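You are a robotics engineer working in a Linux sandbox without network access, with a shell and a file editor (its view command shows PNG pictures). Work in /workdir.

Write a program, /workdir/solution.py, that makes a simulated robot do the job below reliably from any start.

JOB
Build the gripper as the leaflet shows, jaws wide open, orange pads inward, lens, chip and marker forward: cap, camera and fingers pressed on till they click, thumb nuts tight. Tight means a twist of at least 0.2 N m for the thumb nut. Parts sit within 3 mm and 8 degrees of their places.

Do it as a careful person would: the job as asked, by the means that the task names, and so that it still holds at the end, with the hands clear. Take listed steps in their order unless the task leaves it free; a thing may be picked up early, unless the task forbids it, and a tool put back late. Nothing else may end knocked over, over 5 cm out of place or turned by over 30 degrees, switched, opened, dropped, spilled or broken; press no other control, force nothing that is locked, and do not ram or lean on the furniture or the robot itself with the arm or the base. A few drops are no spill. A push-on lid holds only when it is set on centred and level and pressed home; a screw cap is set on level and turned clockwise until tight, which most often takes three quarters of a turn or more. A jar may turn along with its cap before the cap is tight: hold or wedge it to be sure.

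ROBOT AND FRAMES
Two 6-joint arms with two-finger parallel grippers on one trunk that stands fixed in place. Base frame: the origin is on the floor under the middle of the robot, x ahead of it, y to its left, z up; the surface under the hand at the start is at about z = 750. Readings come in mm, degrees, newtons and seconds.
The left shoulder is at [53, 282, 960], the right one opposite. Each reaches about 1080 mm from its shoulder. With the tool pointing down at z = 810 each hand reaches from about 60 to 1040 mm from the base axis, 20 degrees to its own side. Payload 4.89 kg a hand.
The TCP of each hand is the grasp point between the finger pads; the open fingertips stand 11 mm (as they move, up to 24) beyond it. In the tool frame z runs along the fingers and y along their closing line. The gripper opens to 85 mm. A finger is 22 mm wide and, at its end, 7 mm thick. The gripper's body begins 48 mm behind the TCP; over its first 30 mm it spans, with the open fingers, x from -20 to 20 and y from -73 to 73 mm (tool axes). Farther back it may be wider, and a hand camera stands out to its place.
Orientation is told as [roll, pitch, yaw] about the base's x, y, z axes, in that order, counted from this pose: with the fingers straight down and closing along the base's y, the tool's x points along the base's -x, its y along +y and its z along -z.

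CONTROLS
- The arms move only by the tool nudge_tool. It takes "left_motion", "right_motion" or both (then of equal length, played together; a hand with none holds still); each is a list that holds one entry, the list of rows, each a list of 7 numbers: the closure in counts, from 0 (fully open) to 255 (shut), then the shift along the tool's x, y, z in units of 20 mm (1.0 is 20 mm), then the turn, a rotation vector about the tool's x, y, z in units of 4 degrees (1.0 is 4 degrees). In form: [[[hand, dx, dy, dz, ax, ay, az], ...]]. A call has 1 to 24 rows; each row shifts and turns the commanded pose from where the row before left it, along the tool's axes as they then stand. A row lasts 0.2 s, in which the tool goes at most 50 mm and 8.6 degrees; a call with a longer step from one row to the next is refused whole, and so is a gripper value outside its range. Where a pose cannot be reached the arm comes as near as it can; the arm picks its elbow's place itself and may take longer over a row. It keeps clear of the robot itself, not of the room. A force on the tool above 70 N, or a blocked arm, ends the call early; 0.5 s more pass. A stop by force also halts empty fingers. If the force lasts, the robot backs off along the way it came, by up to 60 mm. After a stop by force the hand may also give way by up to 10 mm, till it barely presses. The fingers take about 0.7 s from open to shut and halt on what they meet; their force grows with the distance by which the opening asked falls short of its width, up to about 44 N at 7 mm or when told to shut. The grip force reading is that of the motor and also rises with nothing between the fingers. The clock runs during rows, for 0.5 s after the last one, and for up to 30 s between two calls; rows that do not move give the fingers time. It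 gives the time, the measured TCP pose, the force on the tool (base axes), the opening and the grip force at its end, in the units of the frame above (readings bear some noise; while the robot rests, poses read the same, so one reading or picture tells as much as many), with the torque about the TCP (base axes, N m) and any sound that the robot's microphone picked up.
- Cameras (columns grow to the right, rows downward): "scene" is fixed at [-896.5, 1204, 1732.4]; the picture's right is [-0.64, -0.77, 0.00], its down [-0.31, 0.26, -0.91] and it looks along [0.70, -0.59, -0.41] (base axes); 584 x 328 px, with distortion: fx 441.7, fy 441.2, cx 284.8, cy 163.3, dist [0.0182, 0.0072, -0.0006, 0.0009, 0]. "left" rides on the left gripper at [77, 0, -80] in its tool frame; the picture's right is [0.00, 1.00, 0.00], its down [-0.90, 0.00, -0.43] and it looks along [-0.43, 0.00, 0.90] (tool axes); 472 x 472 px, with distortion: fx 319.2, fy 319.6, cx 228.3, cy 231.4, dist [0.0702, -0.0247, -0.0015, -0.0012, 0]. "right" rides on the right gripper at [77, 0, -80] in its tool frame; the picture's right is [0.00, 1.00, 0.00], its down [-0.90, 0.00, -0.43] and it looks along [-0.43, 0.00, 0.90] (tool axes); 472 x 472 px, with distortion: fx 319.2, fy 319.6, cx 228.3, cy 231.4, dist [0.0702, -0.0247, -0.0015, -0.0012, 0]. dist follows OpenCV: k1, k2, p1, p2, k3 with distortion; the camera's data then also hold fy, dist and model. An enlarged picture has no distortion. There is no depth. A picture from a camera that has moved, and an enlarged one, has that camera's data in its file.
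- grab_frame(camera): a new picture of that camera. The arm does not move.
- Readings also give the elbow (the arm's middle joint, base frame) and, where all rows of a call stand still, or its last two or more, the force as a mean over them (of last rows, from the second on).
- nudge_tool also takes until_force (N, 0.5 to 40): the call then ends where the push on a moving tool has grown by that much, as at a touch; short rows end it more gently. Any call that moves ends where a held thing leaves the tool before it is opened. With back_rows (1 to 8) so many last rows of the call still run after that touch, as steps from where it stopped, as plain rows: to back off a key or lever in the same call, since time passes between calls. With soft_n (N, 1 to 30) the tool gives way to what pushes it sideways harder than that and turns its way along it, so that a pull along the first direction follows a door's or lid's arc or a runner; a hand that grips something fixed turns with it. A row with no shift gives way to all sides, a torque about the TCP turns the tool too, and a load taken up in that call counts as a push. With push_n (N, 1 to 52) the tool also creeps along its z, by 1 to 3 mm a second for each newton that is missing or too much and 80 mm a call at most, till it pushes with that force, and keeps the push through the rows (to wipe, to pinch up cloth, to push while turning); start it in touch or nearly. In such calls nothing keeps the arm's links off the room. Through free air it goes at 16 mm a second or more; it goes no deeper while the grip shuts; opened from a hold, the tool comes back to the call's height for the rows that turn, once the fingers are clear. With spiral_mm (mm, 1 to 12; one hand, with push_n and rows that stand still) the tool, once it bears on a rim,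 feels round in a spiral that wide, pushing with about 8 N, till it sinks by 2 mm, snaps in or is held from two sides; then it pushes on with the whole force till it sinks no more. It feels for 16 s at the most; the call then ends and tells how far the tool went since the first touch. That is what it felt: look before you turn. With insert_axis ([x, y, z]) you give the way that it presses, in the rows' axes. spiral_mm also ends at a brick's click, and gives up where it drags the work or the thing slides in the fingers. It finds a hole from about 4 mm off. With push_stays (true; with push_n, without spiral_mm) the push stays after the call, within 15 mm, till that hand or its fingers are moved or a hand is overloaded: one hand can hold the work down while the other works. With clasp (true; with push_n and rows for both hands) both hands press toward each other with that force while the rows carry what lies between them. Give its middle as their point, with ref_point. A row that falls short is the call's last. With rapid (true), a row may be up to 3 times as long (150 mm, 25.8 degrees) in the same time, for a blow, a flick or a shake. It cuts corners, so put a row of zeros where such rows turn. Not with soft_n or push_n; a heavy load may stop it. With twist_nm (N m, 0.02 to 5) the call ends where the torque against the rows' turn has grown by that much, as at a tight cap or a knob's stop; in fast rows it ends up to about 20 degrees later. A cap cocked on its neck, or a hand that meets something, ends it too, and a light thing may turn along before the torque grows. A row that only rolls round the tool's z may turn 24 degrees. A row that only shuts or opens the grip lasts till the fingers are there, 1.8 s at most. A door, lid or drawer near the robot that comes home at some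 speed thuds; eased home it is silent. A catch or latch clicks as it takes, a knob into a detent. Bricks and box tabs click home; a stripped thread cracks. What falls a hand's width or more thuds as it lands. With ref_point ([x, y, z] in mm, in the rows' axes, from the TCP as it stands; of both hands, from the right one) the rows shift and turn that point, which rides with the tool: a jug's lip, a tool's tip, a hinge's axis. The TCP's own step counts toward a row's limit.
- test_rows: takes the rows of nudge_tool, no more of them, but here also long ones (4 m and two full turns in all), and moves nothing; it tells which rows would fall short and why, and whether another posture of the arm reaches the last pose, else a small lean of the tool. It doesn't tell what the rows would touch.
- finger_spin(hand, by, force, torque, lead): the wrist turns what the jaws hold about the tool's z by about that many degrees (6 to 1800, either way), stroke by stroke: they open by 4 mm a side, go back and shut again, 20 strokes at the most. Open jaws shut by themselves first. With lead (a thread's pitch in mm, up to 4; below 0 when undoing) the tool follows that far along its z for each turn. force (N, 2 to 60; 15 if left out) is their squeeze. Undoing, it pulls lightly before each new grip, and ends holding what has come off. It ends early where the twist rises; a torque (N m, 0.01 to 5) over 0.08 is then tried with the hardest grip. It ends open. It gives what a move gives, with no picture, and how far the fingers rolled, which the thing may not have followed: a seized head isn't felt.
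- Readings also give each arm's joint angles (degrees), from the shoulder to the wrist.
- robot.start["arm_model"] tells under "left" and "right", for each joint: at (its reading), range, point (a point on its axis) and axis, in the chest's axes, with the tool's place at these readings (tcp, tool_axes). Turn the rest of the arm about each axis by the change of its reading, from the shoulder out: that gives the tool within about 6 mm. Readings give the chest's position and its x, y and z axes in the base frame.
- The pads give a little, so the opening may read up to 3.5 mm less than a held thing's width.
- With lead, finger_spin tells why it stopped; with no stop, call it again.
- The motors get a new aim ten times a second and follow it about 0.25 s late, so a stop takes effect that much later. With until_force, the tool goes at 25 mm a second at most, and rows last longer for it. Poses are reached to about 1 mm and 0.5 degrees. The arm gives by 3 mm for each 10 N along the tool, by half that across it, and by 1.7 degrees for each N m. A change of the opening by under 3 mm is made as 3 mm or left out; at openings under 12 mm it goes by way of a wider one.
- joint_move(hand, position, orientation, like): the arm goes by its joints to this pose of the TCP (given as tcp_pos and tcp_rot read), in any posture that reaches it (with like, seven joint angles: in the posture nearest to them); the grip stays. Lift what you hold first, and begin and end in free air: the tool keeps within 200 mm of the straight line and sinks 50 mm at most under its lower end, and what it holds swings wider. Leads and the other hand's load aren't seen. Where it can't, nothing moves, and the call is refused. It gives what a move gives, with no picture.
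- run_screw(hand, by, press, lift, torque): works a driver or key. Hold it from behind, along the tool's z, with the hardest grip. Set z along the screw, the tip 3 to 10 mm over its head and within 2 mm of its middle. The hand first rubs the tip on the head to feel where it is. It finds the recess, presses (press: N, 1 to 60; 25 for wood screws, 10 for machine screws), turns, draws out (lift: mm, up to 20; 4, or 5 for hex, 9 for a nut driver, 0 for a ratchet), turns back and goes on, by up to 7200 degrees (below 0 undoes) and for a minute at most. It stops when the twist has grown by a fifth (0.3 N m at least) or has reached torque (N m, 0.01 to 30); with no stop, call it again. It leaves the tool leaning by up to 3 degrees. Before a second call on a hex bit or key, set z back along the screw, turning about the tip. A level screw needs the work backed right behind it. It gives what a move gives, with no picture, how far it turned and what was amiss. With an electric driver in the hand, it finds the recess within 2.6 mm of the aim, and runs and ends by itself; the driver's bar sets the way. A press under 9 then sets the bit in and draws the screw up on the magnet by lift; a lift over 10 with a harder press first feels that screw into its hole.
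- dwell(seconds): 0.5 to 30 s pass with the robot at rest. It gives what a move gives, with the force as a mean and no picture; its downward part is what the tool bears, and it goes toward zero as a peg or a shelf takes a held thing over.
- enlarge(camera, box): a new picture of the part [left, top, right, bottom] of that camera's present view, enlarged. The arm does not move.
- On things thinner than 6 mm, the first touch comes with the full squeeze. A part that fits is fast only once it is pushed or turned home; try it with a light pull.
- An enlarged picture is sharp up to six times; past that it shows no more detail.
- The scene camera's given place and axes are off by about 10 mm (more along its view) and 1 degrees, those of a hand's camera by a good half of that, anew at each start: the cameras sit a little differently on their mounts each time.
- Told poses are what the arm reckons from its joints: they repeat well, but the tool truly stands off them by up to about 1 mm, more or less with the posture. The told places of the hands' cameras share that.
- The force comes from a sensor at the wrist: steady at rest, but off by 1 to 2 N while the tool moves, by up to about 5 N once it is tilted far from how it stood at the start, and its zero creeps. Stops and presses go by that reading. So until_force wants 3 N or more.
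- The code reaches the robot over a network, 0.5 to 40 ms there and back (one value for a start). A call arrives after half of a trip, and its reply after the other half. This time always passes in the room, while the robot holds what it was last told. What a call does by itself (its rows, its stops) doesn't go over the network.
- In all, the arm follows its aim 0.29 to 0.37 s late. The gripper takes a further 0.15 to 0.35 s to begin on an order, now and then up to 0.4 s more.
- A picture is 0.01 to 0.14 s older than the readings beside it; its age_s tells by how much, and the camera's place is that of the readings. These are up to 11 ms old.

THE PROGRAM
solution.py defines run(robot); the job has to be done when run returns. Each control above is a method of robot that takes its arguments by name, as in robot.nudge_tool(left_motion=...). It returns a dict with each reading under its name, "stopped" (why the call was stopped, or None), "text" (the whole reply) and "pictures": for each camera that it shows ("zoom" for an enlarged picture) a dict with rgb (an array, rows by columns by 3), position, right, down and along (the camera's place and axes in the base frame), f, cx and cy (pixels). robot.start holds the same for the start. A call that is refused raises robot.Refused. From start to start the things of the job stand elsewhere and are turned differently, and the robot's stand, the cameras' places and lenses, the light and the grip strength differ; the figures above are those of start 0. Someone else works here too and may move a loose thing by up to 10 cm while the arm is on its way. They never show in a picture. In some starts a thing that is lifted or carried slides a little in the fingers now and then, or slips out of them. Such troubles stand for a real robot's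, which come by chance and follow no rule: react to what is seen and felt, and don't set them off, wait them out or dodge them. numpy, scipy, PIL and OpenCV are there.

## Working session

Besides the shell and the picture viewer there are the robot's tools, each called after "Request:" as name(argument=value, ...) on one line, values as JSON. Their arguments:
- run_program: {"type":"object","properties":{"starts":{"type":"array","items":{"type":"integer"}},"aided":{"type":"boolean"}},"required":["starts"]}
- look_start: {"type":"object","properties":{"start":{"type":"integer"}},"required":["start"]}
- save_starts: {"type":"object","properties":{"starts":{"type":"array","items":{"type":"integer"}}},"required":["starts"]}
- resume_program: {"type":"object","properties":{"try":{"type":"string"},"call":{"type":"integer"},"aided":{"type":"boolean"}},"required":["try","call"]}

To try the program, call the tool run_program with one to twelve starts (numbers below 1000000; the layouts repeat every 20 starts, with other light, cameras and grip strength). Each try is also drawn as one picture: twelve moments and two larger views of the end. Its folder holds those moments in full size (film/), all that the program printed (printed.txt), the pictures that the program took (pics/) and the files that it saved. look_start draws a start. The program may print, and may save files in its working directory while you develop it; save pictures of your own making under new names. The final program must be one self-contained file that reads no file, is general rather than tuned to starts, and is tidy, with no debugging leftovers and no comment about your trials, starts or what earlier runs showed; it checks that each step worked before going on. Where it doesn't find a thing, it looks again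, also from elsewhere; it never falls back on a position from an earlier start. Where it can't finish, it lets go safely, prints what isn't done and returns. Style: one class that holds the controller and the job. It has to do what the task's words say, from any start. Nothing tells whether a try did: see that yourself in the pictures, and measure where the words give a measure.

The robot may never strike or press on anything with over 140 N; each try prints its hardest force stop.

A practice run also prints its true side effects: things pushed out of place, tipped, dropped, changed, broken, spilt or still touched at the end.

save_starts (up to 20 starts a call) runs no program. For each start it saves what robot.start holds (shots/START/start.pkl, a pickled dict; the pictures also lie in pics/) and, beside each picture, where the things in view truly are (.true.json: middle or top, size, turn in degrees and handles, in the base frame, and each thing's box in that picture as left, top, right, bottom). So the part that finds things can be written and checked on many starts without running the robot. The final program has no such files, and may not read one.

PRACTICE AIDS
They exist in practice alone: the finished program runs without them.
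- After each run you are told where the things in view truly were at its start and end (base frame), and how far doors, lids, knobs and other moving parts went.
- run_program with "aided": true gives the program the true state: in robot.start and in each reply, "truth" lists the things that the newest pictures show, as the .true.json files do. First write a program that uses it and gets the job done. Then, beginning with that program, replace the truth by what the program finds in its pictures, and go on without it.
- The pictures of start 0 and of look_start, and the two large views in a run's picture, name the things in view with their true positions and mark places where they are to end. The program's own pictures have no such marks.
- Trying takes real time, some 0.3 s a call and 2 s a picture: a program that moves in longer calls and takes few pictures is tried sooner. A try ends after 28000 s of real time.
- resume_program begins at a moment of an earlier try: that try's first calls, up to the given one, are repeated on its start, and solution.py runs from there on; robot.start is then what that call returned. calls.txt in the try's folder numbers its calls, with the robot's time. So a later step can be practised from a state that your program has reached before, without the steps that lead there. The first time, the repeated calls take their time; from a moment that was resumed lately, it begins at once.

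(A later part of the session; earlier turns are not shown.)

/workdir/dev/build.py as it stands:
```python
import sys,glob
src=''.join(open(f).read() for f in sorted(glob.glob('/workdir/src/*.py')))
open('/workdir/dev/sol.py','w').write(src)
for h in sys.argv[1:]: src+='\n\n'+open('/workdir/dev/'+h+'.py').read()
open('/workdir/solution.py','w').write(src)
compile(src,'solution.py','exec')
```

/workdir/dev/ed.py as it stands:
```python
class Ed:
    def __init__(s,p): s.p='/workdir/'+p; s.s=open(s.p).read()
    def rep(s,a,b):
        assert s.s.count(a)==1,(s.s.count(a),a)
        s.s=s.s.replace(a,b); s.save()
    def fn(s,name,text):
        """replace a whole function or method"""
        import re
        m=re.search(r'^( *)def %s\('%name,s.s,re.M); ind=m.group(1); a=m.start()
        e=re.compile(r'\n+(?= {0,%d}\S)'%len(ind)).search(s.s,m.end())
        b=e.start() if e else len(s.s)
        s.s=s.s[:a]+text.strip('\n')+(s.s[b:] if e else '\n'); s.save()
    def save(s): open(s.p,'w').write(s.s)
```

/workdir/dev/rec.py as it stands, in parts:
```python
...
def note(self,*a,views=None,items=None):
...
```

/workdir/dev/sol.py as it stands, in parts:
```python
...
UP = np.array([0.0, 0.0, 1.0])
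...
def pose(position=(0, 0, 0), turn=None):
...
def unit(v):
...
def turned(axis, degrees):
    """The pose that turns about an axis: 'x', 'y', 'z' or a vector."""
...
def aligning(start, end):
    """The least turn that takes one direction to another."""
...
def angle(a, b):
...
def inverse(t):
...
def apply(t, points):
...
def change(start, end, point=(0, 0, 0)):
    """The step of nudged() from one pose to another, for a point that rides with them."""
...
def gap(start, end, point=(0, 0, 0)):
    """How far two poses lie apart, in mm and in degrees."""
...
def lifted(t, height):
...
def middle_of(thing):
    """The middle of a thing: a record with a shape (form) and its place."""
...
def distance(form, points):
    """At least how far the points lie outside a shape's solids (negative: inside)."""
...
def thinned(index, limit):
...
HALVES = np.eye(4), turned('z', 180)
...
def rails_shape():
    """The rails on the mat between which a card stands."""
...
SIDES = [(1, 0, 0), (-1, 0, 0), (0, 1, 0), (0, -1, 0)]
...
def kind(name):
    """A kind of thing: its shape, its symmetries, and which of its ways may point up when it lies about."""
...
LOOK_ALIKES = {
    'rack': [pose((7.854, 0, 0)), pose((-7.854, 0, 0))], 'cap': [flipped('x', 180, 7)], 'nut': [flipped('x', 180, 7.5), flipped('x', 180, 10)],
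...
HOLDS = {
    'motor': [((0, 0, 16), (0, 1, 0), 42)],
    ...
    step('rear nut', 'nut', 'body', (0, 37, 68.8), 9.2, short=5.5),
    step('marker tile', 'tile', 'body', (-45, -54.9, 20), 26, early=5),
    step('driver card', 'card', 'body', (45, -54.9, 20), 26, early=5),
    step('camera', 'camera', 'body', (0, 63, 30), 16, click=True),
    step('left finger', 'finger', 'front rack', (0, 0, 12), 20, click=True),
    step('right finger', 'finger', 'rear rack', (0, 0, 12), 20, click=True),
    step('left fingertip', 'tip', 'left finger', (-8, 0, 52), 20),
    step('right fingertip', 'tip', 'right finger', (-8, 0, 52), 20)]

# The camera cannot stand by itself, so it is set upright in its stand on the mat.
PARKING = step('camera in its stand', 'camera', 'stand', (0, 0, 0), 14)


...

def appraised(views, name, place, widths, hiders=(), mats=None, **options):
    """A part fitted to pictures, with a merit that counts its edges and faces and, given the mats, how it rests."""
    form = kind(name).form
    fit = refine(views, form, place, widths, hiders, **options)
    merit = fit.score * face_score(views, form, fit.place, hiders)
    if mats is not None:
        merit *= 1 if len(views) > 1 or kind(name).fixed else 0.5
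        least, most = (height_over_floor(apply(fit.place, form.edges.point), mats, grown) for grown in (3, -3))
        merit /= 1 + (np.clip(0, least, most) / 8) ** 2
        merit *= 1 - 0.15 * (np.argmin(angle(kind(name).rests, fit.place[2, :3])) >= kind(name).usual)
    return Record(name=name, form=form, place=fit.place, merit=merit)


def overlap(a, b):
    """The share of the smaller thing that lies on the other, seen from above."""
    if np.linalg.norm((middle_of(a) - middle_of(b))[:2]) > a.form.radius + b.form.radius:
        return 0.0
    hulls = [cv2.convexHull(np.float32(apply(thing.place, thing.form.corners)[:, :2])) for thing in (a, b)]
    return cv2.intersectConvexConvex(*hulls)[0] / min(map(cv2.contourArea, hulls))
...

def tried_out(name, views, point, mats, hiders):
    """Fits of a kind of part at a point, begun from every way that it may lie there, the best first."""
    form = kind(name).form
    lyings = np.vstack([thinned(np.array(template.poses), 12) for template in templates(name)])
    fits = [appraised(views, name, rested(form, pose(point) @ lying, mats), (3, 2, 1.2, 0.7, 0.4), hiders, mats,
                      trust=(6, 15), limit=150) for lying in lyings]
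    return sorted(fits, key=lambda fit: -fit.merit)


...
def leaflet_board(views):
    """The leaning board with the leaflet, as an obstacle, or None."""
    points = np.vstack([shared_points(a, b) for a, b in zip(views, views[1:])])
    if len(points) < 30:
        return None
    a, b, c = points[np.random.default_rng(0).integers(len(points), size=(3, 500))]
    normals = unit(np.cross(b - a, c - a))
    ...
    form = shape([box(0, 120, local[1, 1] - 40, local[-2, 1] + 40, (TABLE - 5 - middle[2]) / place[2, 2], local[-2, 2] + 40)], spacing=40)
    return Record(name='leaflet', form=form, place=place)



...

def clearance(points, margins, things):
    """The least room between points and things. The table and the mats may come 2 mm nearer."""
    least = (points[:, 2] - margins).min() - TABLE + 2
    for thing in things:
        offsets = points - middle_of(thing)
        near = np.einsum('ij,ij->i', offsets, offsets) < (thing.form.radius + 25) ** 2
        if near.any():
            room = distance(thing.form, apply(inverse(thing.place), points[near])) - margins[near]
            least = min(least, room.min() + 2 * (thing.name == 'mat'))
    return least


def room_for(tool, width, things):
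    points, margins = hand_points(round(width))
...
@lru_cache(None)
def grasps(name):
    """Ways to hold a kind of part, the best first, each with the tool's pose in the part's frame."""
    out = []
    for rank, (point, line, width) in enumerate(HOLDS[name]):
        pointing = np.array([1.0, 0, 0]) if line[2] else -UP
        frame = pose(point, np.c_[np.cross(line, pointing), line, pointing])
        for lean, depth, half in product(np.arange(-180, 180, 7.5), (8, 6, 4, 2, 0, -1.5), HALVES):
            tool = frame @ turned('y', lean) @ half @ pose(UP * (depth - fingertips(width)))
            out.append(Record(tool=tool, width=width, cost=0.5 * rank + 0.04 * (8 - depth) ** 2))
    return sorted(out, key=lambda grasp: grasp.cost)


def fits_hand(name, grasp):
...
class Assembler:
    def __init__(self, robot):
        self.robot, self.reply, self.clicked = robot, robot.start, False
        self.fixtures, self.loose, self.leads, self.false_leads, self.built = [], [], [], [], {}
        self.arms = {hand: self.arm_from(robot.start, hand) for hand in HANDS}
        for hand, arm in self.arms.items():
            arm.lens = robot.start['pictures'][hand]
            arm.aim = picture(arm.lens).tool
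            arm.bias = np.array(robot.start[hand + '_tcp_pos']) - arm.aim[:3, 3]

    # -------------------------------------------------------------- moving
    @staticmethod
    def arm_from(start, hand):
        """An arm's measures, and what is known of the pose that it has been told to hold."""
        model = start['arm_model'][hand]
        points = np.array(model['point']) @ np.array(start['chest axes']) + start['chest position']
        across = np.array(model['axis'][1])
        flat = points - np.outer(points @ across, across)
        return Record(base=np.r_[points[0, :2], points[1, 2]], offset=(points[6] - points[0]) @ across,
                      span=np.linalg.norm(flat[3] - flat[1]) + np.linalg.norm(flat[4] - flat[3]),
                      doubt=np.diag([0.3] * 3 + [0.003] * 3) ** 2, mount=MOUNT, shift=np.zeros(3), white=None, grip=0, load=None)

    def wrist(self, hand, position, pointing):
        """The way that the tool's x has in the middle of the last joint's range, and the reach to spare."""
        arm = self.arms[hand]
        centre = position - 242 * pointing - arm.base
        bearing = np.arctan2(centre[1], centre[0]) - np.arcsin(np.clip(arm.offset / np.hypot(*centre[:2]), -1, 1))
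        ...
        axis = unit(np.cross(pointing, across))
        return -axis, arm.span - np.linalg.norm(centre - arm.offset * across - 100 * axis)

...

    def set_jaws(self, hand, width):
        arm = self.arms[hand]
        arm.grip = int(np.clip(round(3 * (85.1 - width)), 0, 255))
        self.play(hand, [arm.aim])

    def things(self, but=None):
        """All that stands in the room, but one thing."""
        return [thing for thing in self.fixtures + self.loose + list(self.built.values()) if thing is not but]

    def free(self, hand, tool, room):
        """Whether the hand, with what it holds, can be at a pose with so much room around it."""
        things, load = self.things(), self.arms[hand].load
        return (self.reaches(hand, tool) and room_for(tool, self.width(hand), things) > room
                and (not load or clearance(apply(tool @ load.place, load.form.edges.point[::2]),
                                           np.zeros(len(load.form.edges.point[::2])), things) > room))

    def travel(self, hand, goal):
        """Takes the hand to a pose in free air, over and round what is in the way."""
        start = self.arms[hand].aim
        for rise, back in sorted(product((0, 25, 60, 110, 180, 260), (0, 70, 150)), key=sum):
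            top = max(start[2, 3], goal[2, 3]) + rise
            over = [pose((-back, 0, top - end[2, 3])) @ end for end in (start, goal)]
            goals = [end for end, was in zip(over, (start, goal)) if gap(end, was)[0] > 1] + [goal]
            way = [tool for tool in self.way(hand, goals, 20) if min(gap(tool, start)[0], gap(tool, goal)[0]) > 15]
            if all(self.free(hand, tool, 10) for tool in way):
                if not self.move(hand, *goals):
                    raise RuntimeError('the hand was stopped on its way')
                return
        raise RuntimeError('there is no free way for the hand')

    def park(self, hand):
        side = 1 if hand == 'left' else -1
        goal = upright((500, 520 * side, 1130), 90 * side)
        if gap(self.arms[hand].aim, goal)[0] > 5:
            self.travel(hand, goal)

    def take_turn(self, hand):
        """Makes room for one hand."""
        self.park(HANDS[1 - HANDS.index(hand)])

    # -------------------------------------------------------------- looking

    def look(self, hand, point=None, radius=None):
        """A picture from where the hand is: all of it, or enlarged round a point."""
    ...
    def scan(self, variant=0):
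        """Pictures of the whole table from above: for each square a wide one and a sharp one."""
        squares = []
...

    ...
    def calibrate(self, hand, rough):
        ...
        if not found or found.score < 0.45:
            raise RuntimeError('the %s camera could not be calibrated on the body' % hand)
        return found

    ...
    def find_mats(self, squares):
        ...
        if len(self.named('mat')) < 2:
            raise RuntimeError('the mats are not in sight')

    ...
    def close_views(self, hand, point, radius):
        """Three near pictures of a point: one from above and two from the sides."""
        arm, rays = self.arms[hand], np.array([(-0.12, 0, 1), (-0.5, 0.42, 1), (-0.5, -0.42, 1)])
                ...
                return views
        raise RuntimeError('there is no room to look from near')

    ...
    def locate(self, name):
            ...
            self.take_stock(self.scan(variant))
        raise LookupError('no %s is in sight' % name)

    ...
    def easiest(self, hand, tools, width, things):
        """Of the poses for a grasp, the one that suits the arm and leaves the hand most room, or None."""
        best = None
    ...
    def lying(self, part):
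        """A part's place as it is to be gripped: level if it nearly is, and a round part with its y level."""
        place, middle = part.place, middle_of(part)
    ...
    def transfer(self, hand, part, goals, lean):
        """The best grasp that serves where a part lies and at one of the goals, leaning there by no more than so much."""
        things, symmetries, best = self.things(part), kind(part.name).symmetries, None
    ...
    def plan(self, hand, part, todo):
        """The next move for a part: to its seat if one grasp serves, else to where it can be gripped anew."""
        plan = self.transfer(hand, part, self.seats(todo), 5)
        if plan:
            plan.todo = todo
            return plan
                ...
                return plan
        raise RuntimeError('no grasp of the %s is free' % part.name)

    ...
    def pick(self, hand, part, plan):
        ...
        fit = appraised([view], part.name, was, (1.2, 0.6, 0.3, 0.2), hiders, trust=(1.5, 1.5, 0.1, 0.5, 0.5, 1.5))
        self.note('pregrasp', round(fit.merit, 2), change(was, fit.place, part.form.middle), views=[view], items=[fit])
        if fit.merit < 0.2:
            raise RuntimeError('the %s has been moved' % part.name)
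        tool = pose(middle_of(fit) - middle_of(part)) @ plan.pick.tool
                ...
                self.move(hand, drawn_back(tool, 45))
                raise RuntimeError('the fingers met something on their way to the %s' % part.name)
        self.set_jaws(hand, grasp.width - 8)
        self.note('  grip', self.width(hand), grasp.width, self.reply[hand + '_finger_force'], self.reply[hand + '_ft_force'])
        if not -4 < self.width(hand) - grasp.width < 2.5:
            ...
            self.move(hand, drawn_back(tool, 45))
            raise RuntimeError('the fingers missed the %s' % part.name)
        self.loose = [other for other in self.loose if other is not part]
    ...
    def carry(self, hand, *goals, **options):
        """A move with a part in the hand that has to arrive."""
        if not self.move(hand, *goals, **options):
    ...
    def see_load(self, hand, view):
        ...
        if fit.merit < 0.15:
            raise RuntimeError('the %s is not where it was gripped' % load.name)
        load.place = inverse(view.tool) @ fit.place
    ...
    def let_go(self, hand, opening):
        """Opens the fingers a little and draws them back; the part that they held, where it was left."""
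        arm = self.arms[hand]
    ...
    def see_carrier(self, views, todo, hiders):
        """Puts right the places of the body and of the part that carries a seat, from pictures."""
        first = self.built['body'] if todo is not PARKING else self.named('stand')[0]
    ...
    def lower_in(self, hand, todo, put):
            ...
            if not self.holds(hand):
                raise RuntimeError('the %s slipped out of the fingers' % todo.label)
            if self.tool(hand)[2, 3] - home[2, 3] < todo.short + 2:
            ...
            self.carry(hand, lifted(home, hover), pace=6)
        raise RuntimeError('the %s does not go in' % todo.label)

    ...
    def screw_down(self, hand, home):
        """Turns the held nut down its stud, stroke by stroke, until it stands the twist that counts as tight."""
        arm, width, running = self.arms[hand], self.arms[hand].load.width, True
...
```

View /workdir/pics/a.png

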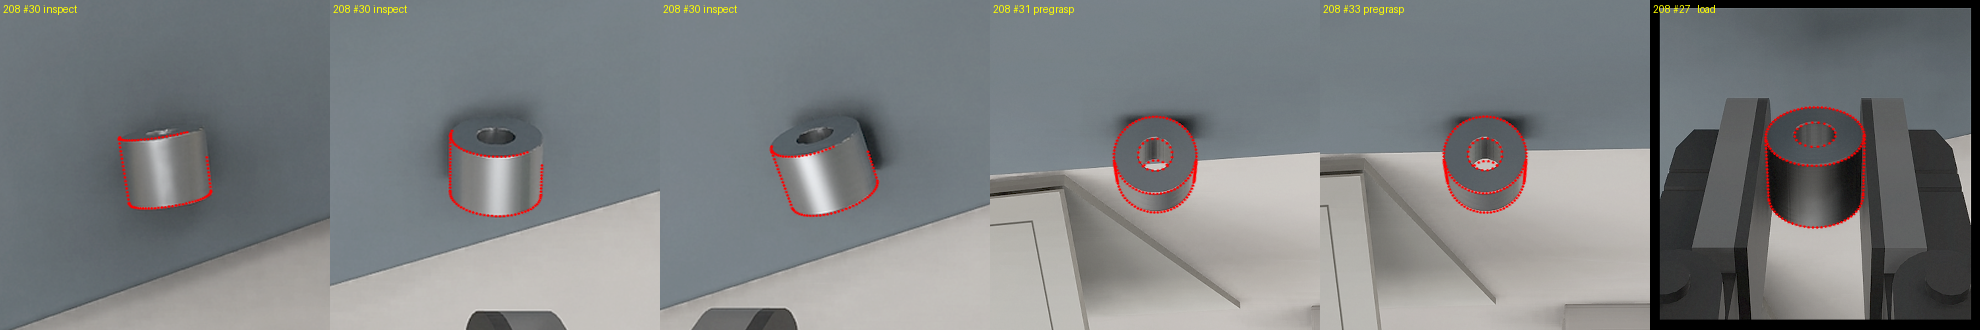

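```bash
cd /workdir && cat > /tmp/e2.py <<'E'
import sys; sys.path.insert(0,'/workdir/dev')
from ed import Ed
e=Ed('src/c_vision2.py')
e.fn('appraised','''
def appraised(views, name, place, widths, hiders=(), mats=None, **options):
    """A part fitted to pictures, with a merit that counts its edges and faces and, given the mats, how it rests."""
    part = kind(name)
    fit = refine(views, part.form, place, widths, hiders, **options)
    merit = fit.score * face_score(views, part.form, fit.place, hiders)
    if mats is not None:
        merit *= 1 if len(views) > 1 or part.fixed else 0.5
        least, most = (height_over_floor(apply(fit.place, part.form.edges.point), mats, grown) for grown in (3, -3))
        merit /= 1 + (np.clip(0, least, most) / 8) ** 2
        ups = np.array([fit.place[2, :3] @ same[:3, :3] for same in part.symmetries])
        merit *= 1 - 0.1 * (angle(part.rests[:part.usual, None], ups).min() > 20)
    return Record(name=name, form=part.form, place=fit.place, merit=merit)


def best_of(fits):
    return max(fits, key=lambda fit: fit.merit)
''')
e.fn('tried_out','''
def tried_out(name, views, point, mats, hiders):
    """The best fit of a kind of part at a point, begun from every way that it may lie there."""
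    form = kind(name).form
    lyings = np.vstack([thinned(np.array(template.poses), 12) for template in templates(name)])
    return best_of(appraised(views, name, rested(form, pose(point) @ lying, mats), (3, 2, 1.2, 0.7, 0.4), hiders, mats,
                             trust=(6, 15), limit=150) for lying in lyings)
''')
e.s=e.s.replace('\n\n\n\n','\n\n\n'); e.save()

e=Ed('src/b_parts.py')
e.rep('''    step('marker tile', 'tile', 'body', (-45, -54.9, 20), 26, early=5),
    step('driver card', 'card', 'body', (45, -54.9, 20), 26, early=5),
    step('camera', 'camera', 'body', (0, 63, 30), 16, click=True),
''','''    step('camera', 'camera', 'body', (0, 63, 30), 16, click=True),
    step('driver card', 'card', 'body', (45, -54.9, 20), 26, early=5),
    step('marker tile', 'tile', 'body', (-45, -54.9, 20), 26, early=5),
''')
e.rep('''# The camera cannot stand by itself, so it is set upright in its stand on the mat.
PARKING = step('camera in its stand', 'camera', 'stand', (0, 0, 0), 14)
''','')

e=Ed('src/d_robot.py')
e.fn('grasps','''
def grasps(name):
    """Ways to hold a kind of part, the best first, each with the tool's pose in the part's frame."""
    out, asides = [], (0, 3, -3) if kind(name).form.radius < 11 else (0,)
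    for rank, (point, line, width) in enumerate(HOLDS[name]):
        pointing = np.array([1.0, 0, 0]) if line[2] else -UP
        frame = pose(point, np.c_[np.cross(line, pointing), line, pointing])
        for lean, depth, aside, half in product(np.arange(-180, 180, 7.5), (8, 6, 4, 2, 0), asides, HALVES):
            tool = frame @ turned('y', lean) @ half @ pose((aside, 0, depth - fingertips(width)))
            out.append(Record(tool=tool, width=width, cost=0.5 * rank + 0.04 * (8 - depth) ** 2 + 0.1 * abs(aside) + (depth == 0)))
    return sorted(out, key=lambda grasp: grasp.cost)
''')
e.fn('__init__','''
    def __init__(self, robot):
        self.robot, self.reply = robot, robot.start
        self.troubles = RuntimeError, ValueError, cv2.error, robot.Refused
        self.arms = {hand: self.arm_from(robot.start, hand) for hand in HANDS}
        self.fixtures, self.loose, self.built, self.done = [], [], {}, set()
        self.leads, self.strays, self.refuted, self.shunned = [], [], [], []
        self.scans, self.calibrated, self.oriented, self.clicked = 0, False, False, False
''')
e.fn('arm_from','''
    def arm_from(start, hand):
        """An arm's measures, and what is known of its camera and of the pose that it has been told to hold."""
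        model, lens = start['arm_model'][hand], start['pictures'][hand]
        points = np.array(model['point']) @ np.array(start['chest axes']) + start['chest position']
        across = np.array(model['axis'][1])
        flat = points - np.outer(points @ across, across)
        aim = picture(lens).tool
        return Record(base=np.r_[points[0, :2], points[1, 2]], offset=(points[6] - points[0]) @ across,
                      span=np.linalg.norm(flat[3] - flat[1]) + np.linalg.norm(flat[4] - flat[3]),
                      aim=aim, bias=start[hand + '_tcp_pos'] - aim[:3, 3], doubt=np.diag([0.3] * 3 + [0.003] * 3) ** 2,
                      lens=lens, mount=MOUNT, shift=np.zeros(3), white=None, grip=0, load=None)
''')
e.rep('''        return -axis, arm.span - np.linalg.norm(centre - arm.offset * across - 100 * axis)''',
'''        stretch = np.linalg.norm(centre - arm.offset * across - 100 * axis)
        return -axis, min(arm.span - stretch, stretch - 165)''')
e.rep('''"""The way that the tool's x has in the middle of the last joint's range, and the reach to spare."""''','''"""The way that the tool's x has in the middle of the last joint's range, and the reach to spare, far or near."""''')
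e.fn('things','''
    def things(self, but=None):
        """All that stands in the room, but one thing."""
        return [thing for thing in self.fixtures + self.loose + list(self.built.values()) if thing is not but]

    def hiders(self, but=None):
        """All that may hide a thing from a camera."""
        return [thing for thing in self.things(but) if thing.name != 'mat']

    def named(self, name):
        return [thing for thing in self.fixtures + self.loose if thing.name == name]
''')
e.fn('free','''
    def free(self, hand, tool, room):
        """Whether the hand, with what it holds, can be at a pose with so much room around it."""
        things, load = self.things(), self.arms[hand].load
        if not self.reaches(hand, tool) or room_for(tool, self.width(hand), things) < room:
            return False
        return not load or clearance(apply(tool @ load.place, load.form.edges.point[::2]), 0, things) > room
''')
e.fn('clearance','''
def clearance(points, margins, things):
    """The least room between points and things. The table and the mats may come 2 mm nearer."""
    margins = np.broadcast_to(margins, len(points))
    least = (points[:, 2] - margins).min() - TABLE + 2
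    for thing in things:
        offsets = points - middle_of(thing)
        near = np.einsum('ij,ij->i', offsets, offsets) < (thing.form.radius + 25) ** 2
        if near.any():
            room = distance(thing.form, apply(inverse(thing.place), points[near])) - margins[near]
            least = min(least, room.min() + 2 * (thing.name == 'mat'))
    return least
''')
e.fn('travel','''
    def travel(self, hand, goal):
        """Takes the hand to a pose in free air, over and round what is in the way."""
        start = self.arms[hand].aim
        detours = sorted(product((0, 25, 60, 110, 180, 260), (0, 70, 150, -70)), key=lambda detour: np.abs(detour).sum())
        for room, (rise, back) in product((10, 2), detours):
            top = max(start[2, 3], goal[2, 3]) + rise
            over = [pose((-back, 0, top - end[2, 3])) @ end for end in (start, goal)]
            goals = [end for end, was in zip(over, (start, goal)) if gap(end, was)[0] > 1] + [goal]
            way = [tool for tool in self.way(hand, goals, 20) if min(gap(tool, start)[0], gap(tool, goal)[0]) > 15]
            if all(self.free(hand, tool, room) for tool in way):
                if not self.move(hand, *goals):
                    raise RuntimeError('the %s hand was stopped on its way: %s' % (hand, self.reply['stopped']))
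                return
        raise RuntimeError('there is no free way for the %s hand' % hand)
''')
e.rep('''    def set_jaws(self, hand, width):''','''    def wait(self, hand, rows=3, **options):
        """Rows that stand still."""
        self.play(hand, [self.arms[hand].aim] * rows, **options)

    def set_jaws(self, hand, width):''')
e.rep('''        arm.grip = int(np.clip(round(3 * (85.1 - width)), 0, 255))
        self.play(hand, [arm.aim])''','''        arm.grip = int(np.clip(round(3 * (85.1 - width)), 0, 255))
        self.wait(hand, 1)''')
e.rep('''        arm = self.arms[hand]
        arm.grip = int(''','''        self.arms[hand].grip = int(''')
e.rep('''            self.travel(hand, goal)

    def take_turn''','''            self.travel(hand, goal)

    def hand_for(self, thing):
        """The hand on a thing's side of the body, with the other one moved out of its way."""
        hand = 'left' if middle_of(thing)[1] > self.built['body'].place[1, 3] / 2 else 'right'
        self.take_turn(hand)
        return hand

    def take_turn''')
E
python3 /tmp/e2.py && cat > src/e_job.py <<'E'

    def close_views(self, hand, point, radius):
        """Three near pictures of a point: one from above and two from the sides."""
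        arm, rays = self.arms[hand], np.array([(-0.12, 0, 1), (-0.5, 0.42, 1), (-0.5, -0.42, 1)])
        roll = self.posture(hand, arm.aim)[0]
        handy = sorted((upright(point, yaw) for yaw in range(0, 360, 20)), key=lambda turn: abs(self.posture(hand, turn)[0] - 0.7 * roll))
        for spread, height, turn in product((1, 0.5), (190, 240, 300), handy):
            tools = [turn @ pose(-height * ray * (spread, spread, 1) - arm.mount[:3, 3]) for ray in rays]
            if all(self.free(hand, tool, 20 * spread) for tool in tools):
                views = []
                for tool in tools:
                    self.travel(hand, tool)
                    views.append(self.look(hand, point, radius))
                return views
        raise RuntimeError('there is no room to look from near')

    # -------------------------------------------------------------- surveying the table

    def survey(self):
        """Looks over the table, from other places each time, for the body, the mats and the loose parts."""
        squares = self.scan()
        views = [view for square in squares for view in (square.wide, square.sharp)]
        if self.calibrated:
            self.follow_body(squares, views)
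        else:
            self.calibrate(squares, views)
        self.find_mats(squares, views)
        self.take_stock(squares, views)

    def scan(self):
        """Pictures of the whole table from above: for each square a wide one and a sharp one."""
        squares, variant = [], self.scans
        self.scans += 1
        for hand, side, places in (('right', -1, ((500, -450), (740, -450), (740, -225), (500, -225))),
                                   ('left', 1, ((500, 450), (740, 450), (740, 225), (740, 0), (500, 0), (500, 225)))):
            self.take_turn(hand)
            ways = [upright((0, 0, 0), side * yaw) @ turned('y', 13) for yaw in np.roll((90, 50, 130), -variant)]
            for place in np.add(places, 35 * np.sin([1.6 * variant, 2.4 * variant])):
                tools = [pose(np.r_[place, height] - apply(way, MOUNT[:3, 3])) @ way for height in (1230, 1170) for way in ways]
                for tool in [tool for tool in tools if self.free(hand, tool, 15)][:1]:
                    self.travel(hand, tool)
                    squares.append(Record(place=place, wide=self.look(hand), sharp=self.look(hand, (*place, TABLE + 10), 165)))
        return squares

    def calibrate(self, squares, views):
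        """Finds the leaflet's board and the body, and on the body how the two cameras truly sit."""
        front = []
        for y in 110, 0, -110:
            self.travel('left', upright((520, y, 1150), 0) @ turned('y', -15))
            front.append(self.look('left'))
        for hand, arm in self.arms.items():
            arm.white = table_colour([square.sharp for square in squares if square.sharp.hand == hand])
        for view in views:
            view.white = self.arms[view.hand].white
        self.fixtures = leaflet_board(front)
        body = self.built['body'] = body_among(squares)
        found = {hand: self.calibrate_on(hand, body) for hand in HANDS}
        centre = np.r_[np.mean([one.place[:2, 3] for one in found.values()], axis=0), TABLE]
        body.place = pose(centre, found['left'].place[:3, :3])
        for hand, arm in self.arms.items():
            arm.mount, arm.shift = found[hand].mount, centre - found[hand].place[:3, 3]
            arm.bias, arm.aim = arm.bias - arm.shift, pose(arm.shift) @ arm.aim
        for view in views + front:
            view.pose = pose(self.arms[view.hand].shift) @ view.tool @ self.arms[view.hand].mount
        self.fixtures, self.calibrated = leaflet_board(front), True

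    def calibrate_on(self, hand, body):
        """A camera's pose on its hand and the body's place, from pictures of the body all round."""
        side, centre = 1 if hand == 'left' else -1, middle_of(body)
        self.take_turn(hand)
        views = []
        for yaw, tilt in (130, 0), (90, 10), (60, 22), (10, -18), (0, 0), (-50, -15):
            for away, less in product((220, 260, 300), (1, 0.5, 0)):
                turn = upright((0, 0, 0), side * yaw) @ turned('y', tilt * less)
                tool = pose(centre - apply(turn @ MOUNT, away * UP)) @ turn
                if self.free(hand, tool, 35):
                    self.travel(hand, tool)
                    views.append(self.look(hand, centre, 100))
                    break
        found = calibration(views, body.form, body.place) if len(views) > 3 else None
        if not found or found.score < 0.45:
            raise RuntimeError('the %s camera could not be calibrated on the body' % hand)
        return found

    def move_built(self, place):
        """Takes the body, with all that is built on it, to stand at a place."""
        moved = place @ inverse(self.built['body'].place)
        for thing in self.built.values():
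            thing.place = moved @ thing.place

    def follow_body(self, squares, views):
        """Finds the body again, as it may have been moved."""
        body = self.built['body']
        parts = [part for part in self.built.values() if part is not body]

        def fitted(place):
            self.move_built(place)
            return refine(sharpest(views, middle_of(body)), body.form, place, (4, 3, 2, 1.2, 0.7, 0.4), parts,
                          trust=(10, 10, 0.3, 0.1, 0.1, 10), play=0.4, limit=1200)

        fits = [fitted(body.place)]
        if fits[0].score < 0.5:
            rough = body_among(squares).place
            fits += [fitted(rough @ half) for half in HALVES]
        self.note('body again', [round(f.score, 2) for f in fits], change(body.place, max(fits, key=lambda fit: fit.score).place))
        self.move_built(max(fits, key=lambda fit: fit.score).place)

    def find_mats(self, squares, views):
        plans = [ground_plan(square.wide, (*square.place, TABLE + 8), 330) for square in squares if 150 < abs(square.place[1]) < 300]
        mats = []
        for fit in find('mat', plans, views, tries=8) + self.named('mat'):
            if fit.merit > 0.35 and all(overlap(fit, mat) < 0.05 for mat in mats):
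                mats.append(fit)
        if len(mats) < 2:
            raise RuntimeError('the mats are not in sight')
        self.fixtures = self.hiders_fixed() + mats

    def likelihood(self, point):
        """How likely a part is to lie at a point: less so far from the mats."""
        beyond = min(np.abs(apply(inverse(mat.place), point)[:2]).max() for mat in self.named('mat')) - 150
        return 1 / (1 + (max(0, beyond) / 150) ** 2)

    def take_stock(self, squares, views):
        """Finds the parts that are not yet built in, and the camera's stand. Weak finds and unknown spots are kept as leads."""
        plans = [ground_plan(square.sharp, (*square.place, TABLE + 15), 175) for square in squares]
        mats, fits = self.named('mat'), []
        wanted = self.wanted() + Counter(stand=1 - len(self.named('stand')))
        for name in sorted(wanted, key=lambda name: -kind(name).form.radius):
            taken = [fit for fit in fits if fit.merit > 0.4] + [self.built['body']] + self.named('leaflet')
            fits += find(name, plans, views, mats, tries=4 + 4 * wanted[name], taken=taken, wanted=wanted[name])
        self.loose, self.leads = [], []
        for fit in fits:
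            fit.merit *= self.likelihood(middle_of(fit))
        for fit in sorted(fits, key=lambda fit: -fit.merit * fit.form.radius ** 0.3):
            others = [thing for thing in self.hiders() if thing.name not in ('stand', 'rails')]
            same = [other for other in self.leads + self.named('stand') if other.name == fit.name]
            if fit.merit < 0.06 or any(overlap(fit, other) > 0.4 for other in others + same):
                continue
            if wanted[fit.name] > 0 and fit.merit > 0.28:
                wanted[fit.name] -= 1
                (self.fixtures if fit.name == 'stand' else self.loose).append(fit)
            else:
                self.leads.append(fit)
        for card in self.named('tile') + self.named('card'):
            rails = Record(name='rails', form=rails_shape(), place=card.place)
            if angle(card.place[:3, 2], UP) < 10 and all(overlap(rails, other) < 0.1 for other in self.named('rails')):
                self.fixtures.append(rails)
        known = [thing for thing in self.hiders() if getattr(thing, 'merit', 1) > 0.35]
        self.strays = strays(views, known, mats, (640, 0), (310, 650))
        for stray in self.strays:
            stray.merit *= self.likelihood(stray.point)
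        self.note('stock', ' '.join('%s%.0f' % (t.name[:3], 100 * t.merit) for t in self.loose), '|', [(*s.point[:2].astype(int).tolist(), round(float(s.merit), 2)) for s in self.strays if s.merit > 0.3])

    def wanted(self):
        return Counter(todo.name for todo in STEPS if todo.label not in self.built)

    # -------------------------------------------------------------- finding one part

    def candidates(self, name):
        """Where a part of a kind may be, the likeliest first: the parts that were found, then leads and unknown spots."""
        form, mats = kind(name).form, self.named('mat')
        spots = [Record(name=name, form=form, place=rested(form, pose(stray.point), mats), merit=stray.merit / 2) for stray in self.strays]
        leads = []
        for lead in sorted([lead for lead in self.leads if lead.name == name] + spots, key=lambda lead: self.failures(lead) - lead.merit):
            if all(overlap(lead, other) < 0.3 for other in leads + self.named(name)):
                leads.append(lead)
        return sorted(self.named(name), key=lambda part: (self.failures(part), angle(part.place[:3, 2], UP) // 30, -part.merit)) + leads[:6]

    def failures(self, part):
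        """How often a part has been looked for in vain at its place."""
        return sum(other.name == part.name and overlap(other, part) > 0.3 for other in self.refuted)

    def inspect(self, hand, part):
        """A loose part as it is seen from near, or None if it is not there."""
        name, point, mats = part.name, middle_of(part), self.named('mat')
        radius = max(50, part.form.radius + 25)
        views = self.close_views(hand, point, radius)
        hiders = [other for other in self.hiders(part) if other.name == 'rails' or other.name == 'body' or overlap(part, other) < 0.4]
        floor = mats if overlap(part, self.built['body']) < 0.5 else None

        def fitted(place):
            return appraised(views, name, place, (2, 1.2, 0.8, 0.4, 0.25, 0.2), hiders, floor, trust=(4, 10))

        fits = find(name, [ground_plan(views[0], point, radius + 20)], views, mats, 25, 10, hiders)
        best = best_of(fitted(fit.place) for fit in fits[:3] + [part])
        first = best.merit
        for _ in range(2):
            if best.merit < 0.5 and part.form.radius < 30:
                best = best_of([best, fitted(tried_out(name, views, middle_of(best), mats, hiders).place)])
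        others = [fitted(best.place @ slip) for slip in LOOK_ALIKES.get(name, [])]
        best = best_of([best] + others)
        self.note('inspect', name, part.merit, first, best.merit, [round(f.merit, 2) for f in others], middle_of(best), angle(best.place[:3, 2], UP), 'floor', height_over_floor(apply(best.place, best.form.edges.point), mats), views=views, items=[best])
        return best if best.merit > 0.34 else None

    def locate(self, name, part=None):
        """A loose part of a kind, seen from near, and the hand on its side. A part that is given is looked at first."""
        for part in [part] if part else self.candidates(name):
            hand = self.hand_for(part)
            self.set_jaws(hand, 85)
            found, gone = self.inspect(hand, part), part.merit > 0.45 and not self.failures(part)
            self.loose = [other for other in self.loose if other is not part]
            if found:
                self.loose = [other for other in self.loose if other.merit > 0.45 and other.name != name or overlap(found, other) < 0.4] + [found]
                self.strays = [stray for stray in self.strays if np.linalg.norm(stray.point - middle_of(found)) > 20]
                return found, hand
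            self.refuted.append(part)
            if gone:
                raise RuntimeError('a %s is no longer where it was' % name)
        raise RuntimeError('no %s is in sight' % name)

    # -------------------------------------------------------------- planning

    def effort(self, hand, tool):
        """How awkward a pose is for the arm, counting the troubles that were met there."""
        troubles = sum(np.linalg.norm((tool - other)[:3, 3]) < 12 and np.sum(tool[:3, :3] * other[:3, :3]) > 2.93 for other in self.shunned)
        return (tilt_of(tool) / 40) ** 2 + (self.posture(hand, tool)[0] / 150) ** 2 + troubles

    def easiest(self, hand, tools, width, things):
        """Of the poses for a grasp, the one that suits the arm and leaves the hand most room, or None."""
        best, points = None, hand_points(round(width))[0]
        for effort, tool in sorted(((self.effort(hand, tool), tool) for tool in tools), key=lambda pair: pair[0]):
            if best and effort >= best.cost:
                break
            if (self.reaches(hand, tool) and self.reaches(hand, drawn_back(tool, 45))
                    and height_over_floor(apply(tool, points), self.named('mat')) > 0.9 and room_for(tool, width, things) > 1):
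                for opening in width + 11, width + 6:
                    room = min(room_for(drawn_back(tool, back), opening, things) for back in (0, 20, 45))
                    cost = effort + (opening < width + 11) + 0.8 * max(0, 4 - room) ** 2
                    if room > 1 and (not best or cost < best.cost):
                        best = Record(tool=tool, opening=opening, cost=cost)
        return best

    @staticmethod
    def lying(part):
        """A part's place as it is to be gripped: level if it nearly is, and a round part with its y level."""
        place, middle = part.place, middle_of(part)
        for way in np.vstack([place[:3, :3].T, -place[:3, :3].T]):
            if angle(way, UP) < 3:
                place = pose(middle) @ aligning(way, UP) @ pose(-middle) @ place
        if kind(part.name).round and 1 < angle(place[:3, 2], UP) < 179:
            level = unit(np.cross(UP, place[:3, 2]))
            place = pose(place[:3, 3], np.c_[np.cross(level, place[:3, 2]), level, place[:3, 2]])
        return place

    def transfer(self, hand, part, goals, lean):
        """The best grasp that serves where a part lies and at one of the goals, leaning there by no more than so much."""
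        things, best = self.things(part), None
        places = [self.lying(part) @ same for same in kind(part.name).symmetries]
        for grasp in grasps(part.name):
            if best and grasp.cost >= best.cost:
                break
            puts = [tool for tool in (goal @ grasp.tool for goal in goals) if tilt_of(tool) < lean]
            picks = puts and [tool for tool in (place @ grasp.tool for place in places) if tilt_of(tool) < 62 and abs(tool[2, 1]) < 0.75]
            if picks and fits_hand(part.name, grasp):
                pick = self.easiest(hand, picks, grasp.width, things)
                put = pick and self.easiest(hand, puts, grasp.width, things)
                if put and (not best or grasp.cost + pick.cost + put.cost < best.cost):
                    best = Record(grasp=grasp, pick=pick, put=put, cost=grasp.cost + pick.cost + put.cost, final=lean < 10)
        return best

    def seat(self, todo):
        return self.built[todo.carrier].place @ todo.seat

    def resting_places(self, hand, part, up, mat):
        """Poses over free spots of a mat in which a part has one of its ways up. A squat part may be let go a little higher."""
        mats, shoulder = self.named('mat'), self.arms[hand].base
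        others = np.vstack([apply(thing.place, thing.form.edges.point[::5]) for thing in self.hiders(part)]
                           + [stray.point for stray in self.strays if stray.merit > 0.3])
        reach = 95 - 0.6 * part.form.radius
        spots = apply(mat.place, [(x, y, 8) for x, y in product(np.linspace(-reach, reach, 7), repeat=2)])
        room = cKDTree(others[:, :2]).query(spots[:, :2])[0] - part.form.radius
        appeal = np.minimum(room, 60) - 0.05 * np.linalg.norm(spots - middle_of(part), axis=1) - 0.05 * np.abs(spots[:, 0] - 600)
        lying, height = aligning(up, UP) @ pose(-part.form.middle), 7 if kind(part.name).round and up[2] > 0.9 else 2
        places = []
        for best in np.argsort(-appeal):
            if len(places) < 24 and room[best] > 12 and all(np.linalg.norm(spots[best, :2] - place[:2, 3]) > 70 for place in places):
                places += [lifted(rested(part.form, pose(spots[best]) @ turned('z', yaw) @ lying, mats), height) for yaw in range(0, 360, 45)]
        return places

    def plan(self, hand, part, todo, moves):
        """The next move for a part: to its seat if one grasp serves, else to where it can be gripped anew.

        After three such moves it goes to the farther mat, for the other hand.
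        """
        seat = lifted(self.seat(todo), todo.early)
        plan = self.transfer(hand, part, [seat @ same for same in kind(part.name).symmetries], 5)
        side = np.array(max(SIDES, key=lambda way: self.lying(part)[2, :3] @ way), float)
        mats = sorted(self.named('mat'), key=lambda mat: np.linalg.norm(middle_of(mat) - middle_of(part)), reverse=moves % 4 == 3)
        for up, mat in product((UP, side), mats):
            plan = plan or self.transfer(hand, part, self.resting_places(hand, part, up, mat), 62)
        if not plan:
            self.refuted.append(part)
            raise RuntimeError('no grasp of the %s is free' % part.name)
        return plan

    # -------------------------------------------------------------- handling

    def grip(self, hand, part, plan):
        """Grips a part as planned, after a last look at it."""
        arm, grasp = self.arms[hand], plan.grasp
        self.travel(hand, drawn_back(plan.pick.tool, 45))
        view = self.look(hand, middle_of(part), max(35, part.form.radius + 10))
        fit = appraised([view], part.name, part.place, (1.2, 0.6, 0.3, 0.2), self.hiders(part), trust=(1.2, 1.2, 0.4, 0.5, 0.5, 1.5))
        self.note('pregrasp', round(fit.merit, 2), change(part.place, fit.place, part.form.middle), views=[view], items=[fit])
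        if fit.merit < 0.2:
            raise RuntimeError('the %s has been moved' % part.name)
        tool = pose(middle_of(fit) - middle_of(part)) @ plan.pick.tool
        self.set_jaws(hand, plan.pick.opening)
        self.move(hand, drawn_back(tool, 25), rest=0)
        if not self.move(hand, tool, pace=5, until_force=6) and gap(self.tool(hand), tool)[0] > 2.5:
            raise RuntimeError('the fingers met something on their way to the %s' % part.name)
        self.set_jaws(hand, grasp.width - 8)
        self.note('  grip', self.width(hand), grasp.width, self.reply[hand + '_finger_force'], self.reply[hand + '_ft_force'], change(tool, self.tool(hand)))
        if not -4 < self.width(hand) - grasp.width < 2.5:
            self.set_jaws(hand, plan.pick.opening)
            raise RuntimeError('the fingers missed the %s' % part.name)
        self.loose = [other for other in self.loose if other is not part]
        arm.load = Record(name=part.name, form=part.form, place=inverse(grasp.tool), width=self.width(hand),
                          origin=Record(tool=tool, opening=plan.pick.opening))

    def holds(self, hand):
        load = self.arms[hand].load
        return load is not None and self.width(hand) > load.width - min(4, load.width / 2)

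    def held(self, hand):
        """The part in the hand, as a thing."""
        load = self.arms[hand].load
        return Record(name=load.name, form=load.form, place=self.tool(hand) @ load.place, merit=1)

    def carry(self, hand, *goals, **options):
        """A move with a part in the hand that has to arrive."""
        if not self.move(hand, *goals, **options) or not self.holds(hand):
            raise RuntimeError('the %s was stopped or lost on its way: %s' % (self.arms[hand].load.name, self.reply['stopped']))

    def see_load(self, hand, view):
        """Puts right where the part sits in the hand, from a picture. One that seems well off may have slid in the fingers."""
        load = self.arms[hand].load
        was = view.tool @ load.place

        def fitted(place, widths, trust):
            return appraised([view], load.name, place, widths + (1.2, 0.6, 0.3, 0.2), self.things(),
                             trust=trust, play=0.01, frame=view.tool, limit=600)

        fit = fitted(was, (2,), (2, 0.4, 0.6, 0.8, 4, 0.8))
        if fit.merit < 0.3 or gap(was, fit.place, load.form.middle)[0] > 1.7:
            self.note('  load?', round(fit.merit, 2), change(load.place, inverse(view.tool) @ fit.place, load.form.middle))
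            fit.merit -= 0.03
            fit = best_of([fit] + [fitted(lifted(was, -slide), (3, 2), (2, 0.4, 3, 0.8, 10, 0.8)) for slide in (2, 6)])
        self.note('  load', round(fit.merit, 2), change(load.place, inverse(view.tool) @ fit.place, load.form.middle), views=[view], items=[fit])
        if fit.merit < 0.15:
            raise RuntimeError('the %s is not where it was gripped' % load.name)
        load.place = inverse(view.tool) @ fit.place

    def let_go(self, hand, opening):
        """Opens the fingers a little and draws them back; the part that they held, where it was left."""
        arm, part = self.arms[hand], self.held(hand)
        self.set_jaws(hand, opening)
        arm.load = None
        self.move(hand, drawn_back(arm.aim, 15), drawn_back(arm.aim, 50), pace=15)
        return part

    def set_down(self, hand, tool, opening):
        """Lowers the held part until it touches, at about a pose of the tool, and lets it go."""
        for height, pace, force in (18, 6, 8), (4, 5, 5), (-11, 2, 3):
            if not self.move(hand, lifted(tool, height), pace=pace, until_force=force, rest=0):
                break
        self.note('  put', change(tool, self.tool(hand)), self.reply['stopped'], self.reply[hand + '_ft_force'])
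        self.loose.append(self.let_go(hand, opening))
        return self.loose[-1]

    def put_down(self, hand, put):
        """Puts the held part on a mat as planned, allowing for how it sits in the hand."""
        load = self.arms[hand].load
        goal = put.tool @ load.place
        self.travel(hand, lifted(put.tool, 30))
        self.see_load(hand, self.look(hand, middle_of(self.held(hand)), load.form.radius + 15))
        tool = nearest(load.name, goal, put.tool @ load.place) @ inverse(load.place)
        return self.set_down(hand, tool, put.opening)

    def see_carrier(self, views, todo, hiders=()):
        """Puts right the places of the body and of the part that carries a seat, from pictures."""
        body, carrier = self.built['body'], self.built[todo.carrier]
        fit = refine(views, body.form, body.place, (2, 1.5, 0.8, 0.4, 0.2), self.hiders(body) + list(hiders),
                     trust=(2, 2, 0.5, 0.15, 0.15, 0.5), play=0.05, limit=2500)
        self.note('  base', round(fit.score, 2), change(body.place, fit.place, (0, 0, 50)), views=views, items=[Record(form=body.form, place=fit.place)])
        if fit.score < 0.3:
            raise RuntimeError('the body is not where it was')
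        self.move_built(fit.place)
        if carrier is not body:
            fit = refine(views, carrier.form, carrier.place, (1.5, 1, 0.6, 0.3, 0.2), self.hiders(carrier) + list(hiders),
                         trust=(1.5, 1.5, 0.1, 0.3, 0.3, 1.5), play=0.05, limit=1200)
            self.note('  carrier', round(fit.score, 2), change(carrier.place, fit.place), views=views, items=[Record(form=carrier.form, place=fit.place)])
            carrier.place = fit.place

    def home(self, hand, todo):
        """The tool's pose with the held part in its seat."""
        return nearest(todo.name, self.seat(todo), self.held(hand).place) @ inverse(self.arms[hand].load.place)

    def above_home(self, hand, todo):
        return (self.tool(hand) - self.home(hand, todo))[2, 3]

    def line_up(self, hand, todo, height):
        """Brings the held part to a height straight over its seat."""
        for _ in range(3):
            held = self.held(hand)
            view = self.look(hand, (middle_of(held) + self.seat(todo)[:3, 3]) / 2, max(55, held.form.radius + 20))
            self.see_carrier([view], todo, [held])
            self.see_load(hand, view)
            goal = lifted(self.home(hand, todo), height)
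            self.note('  correct', change(view.tool, goal))
            if tilt_of(goal) > 15 or room_for(self.home(hand, todo), self.width(hand), self.things()) < -1 - todo.early:
                raise RuntimeError('the %s has shifted too far in the fingers' % todo.name)
            self.carry(hand, goal, pace=5, until_force=8)
            if max(gap(view.tool, goal)) < 2.5:
                return

    def lower_in(self, hand, todo, put):
        """Sets the held part into its seat, as far as it goes lightly."""
        arm, hover = self.arms[hand], todo.entry + 6
        start = lifted(put.tool, hover - todo.early)
        self.travel(hand, next((lifted(start, up) for up in range(10, 90, 10) if self.free(hand, lifted(start, up), 10)), lifted(start, 90)))
        self.carry(hand, start, pace=6, until_force=6)
        for spiral in 2.5, 2.5, 4:
            self.line_up(hand, todo, hover)
            home = self.home(hand, todo)
            self.move(hand, lifted(home, todo.early or -2), pace=3, until_force=6, rest=0)
            self.note('  down', round(self.above_home(hand, todo), 2), bool(self.reply['stopped']), self.reply[hand + '_ft_force'])
            if self.holds(hand) and self.above_home(hand, todo) > todo.short + 1.5:
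                self.wait(hand, push_n=10, spiral_mm=spiral, insert_axis=(-UP @ arm.aim[:3, :3]).tolist())
                self.note('  spiral', change(home, self.tool(hand)), self.reply['stopped'], self.reply.get('heard'), self.reply[hand + '_ft_force'])
            if not self.holds(hand):
                raise RuntimeError('the %s slipped out of the fingers' % todo.label)
            if self.clicked or self.above_home(hand, todo) < todo.short + 2:
                return
            self.carry(hand, lifted(home, hover), pace=6, until_force=14)
        raise RuntimeError('the %s does not go in' % todo.label)

    def press_home(self, hand, todo):
        """Presses the held part down, harder and harder, until it clicks. Without a click it has to stand a light pull."""
        self.set_jaws(hand, 0)
        for force in 15, 22, 30, 38, 45:
            if not self.clicked:
                self.wait(hand, 5, push_n=force)
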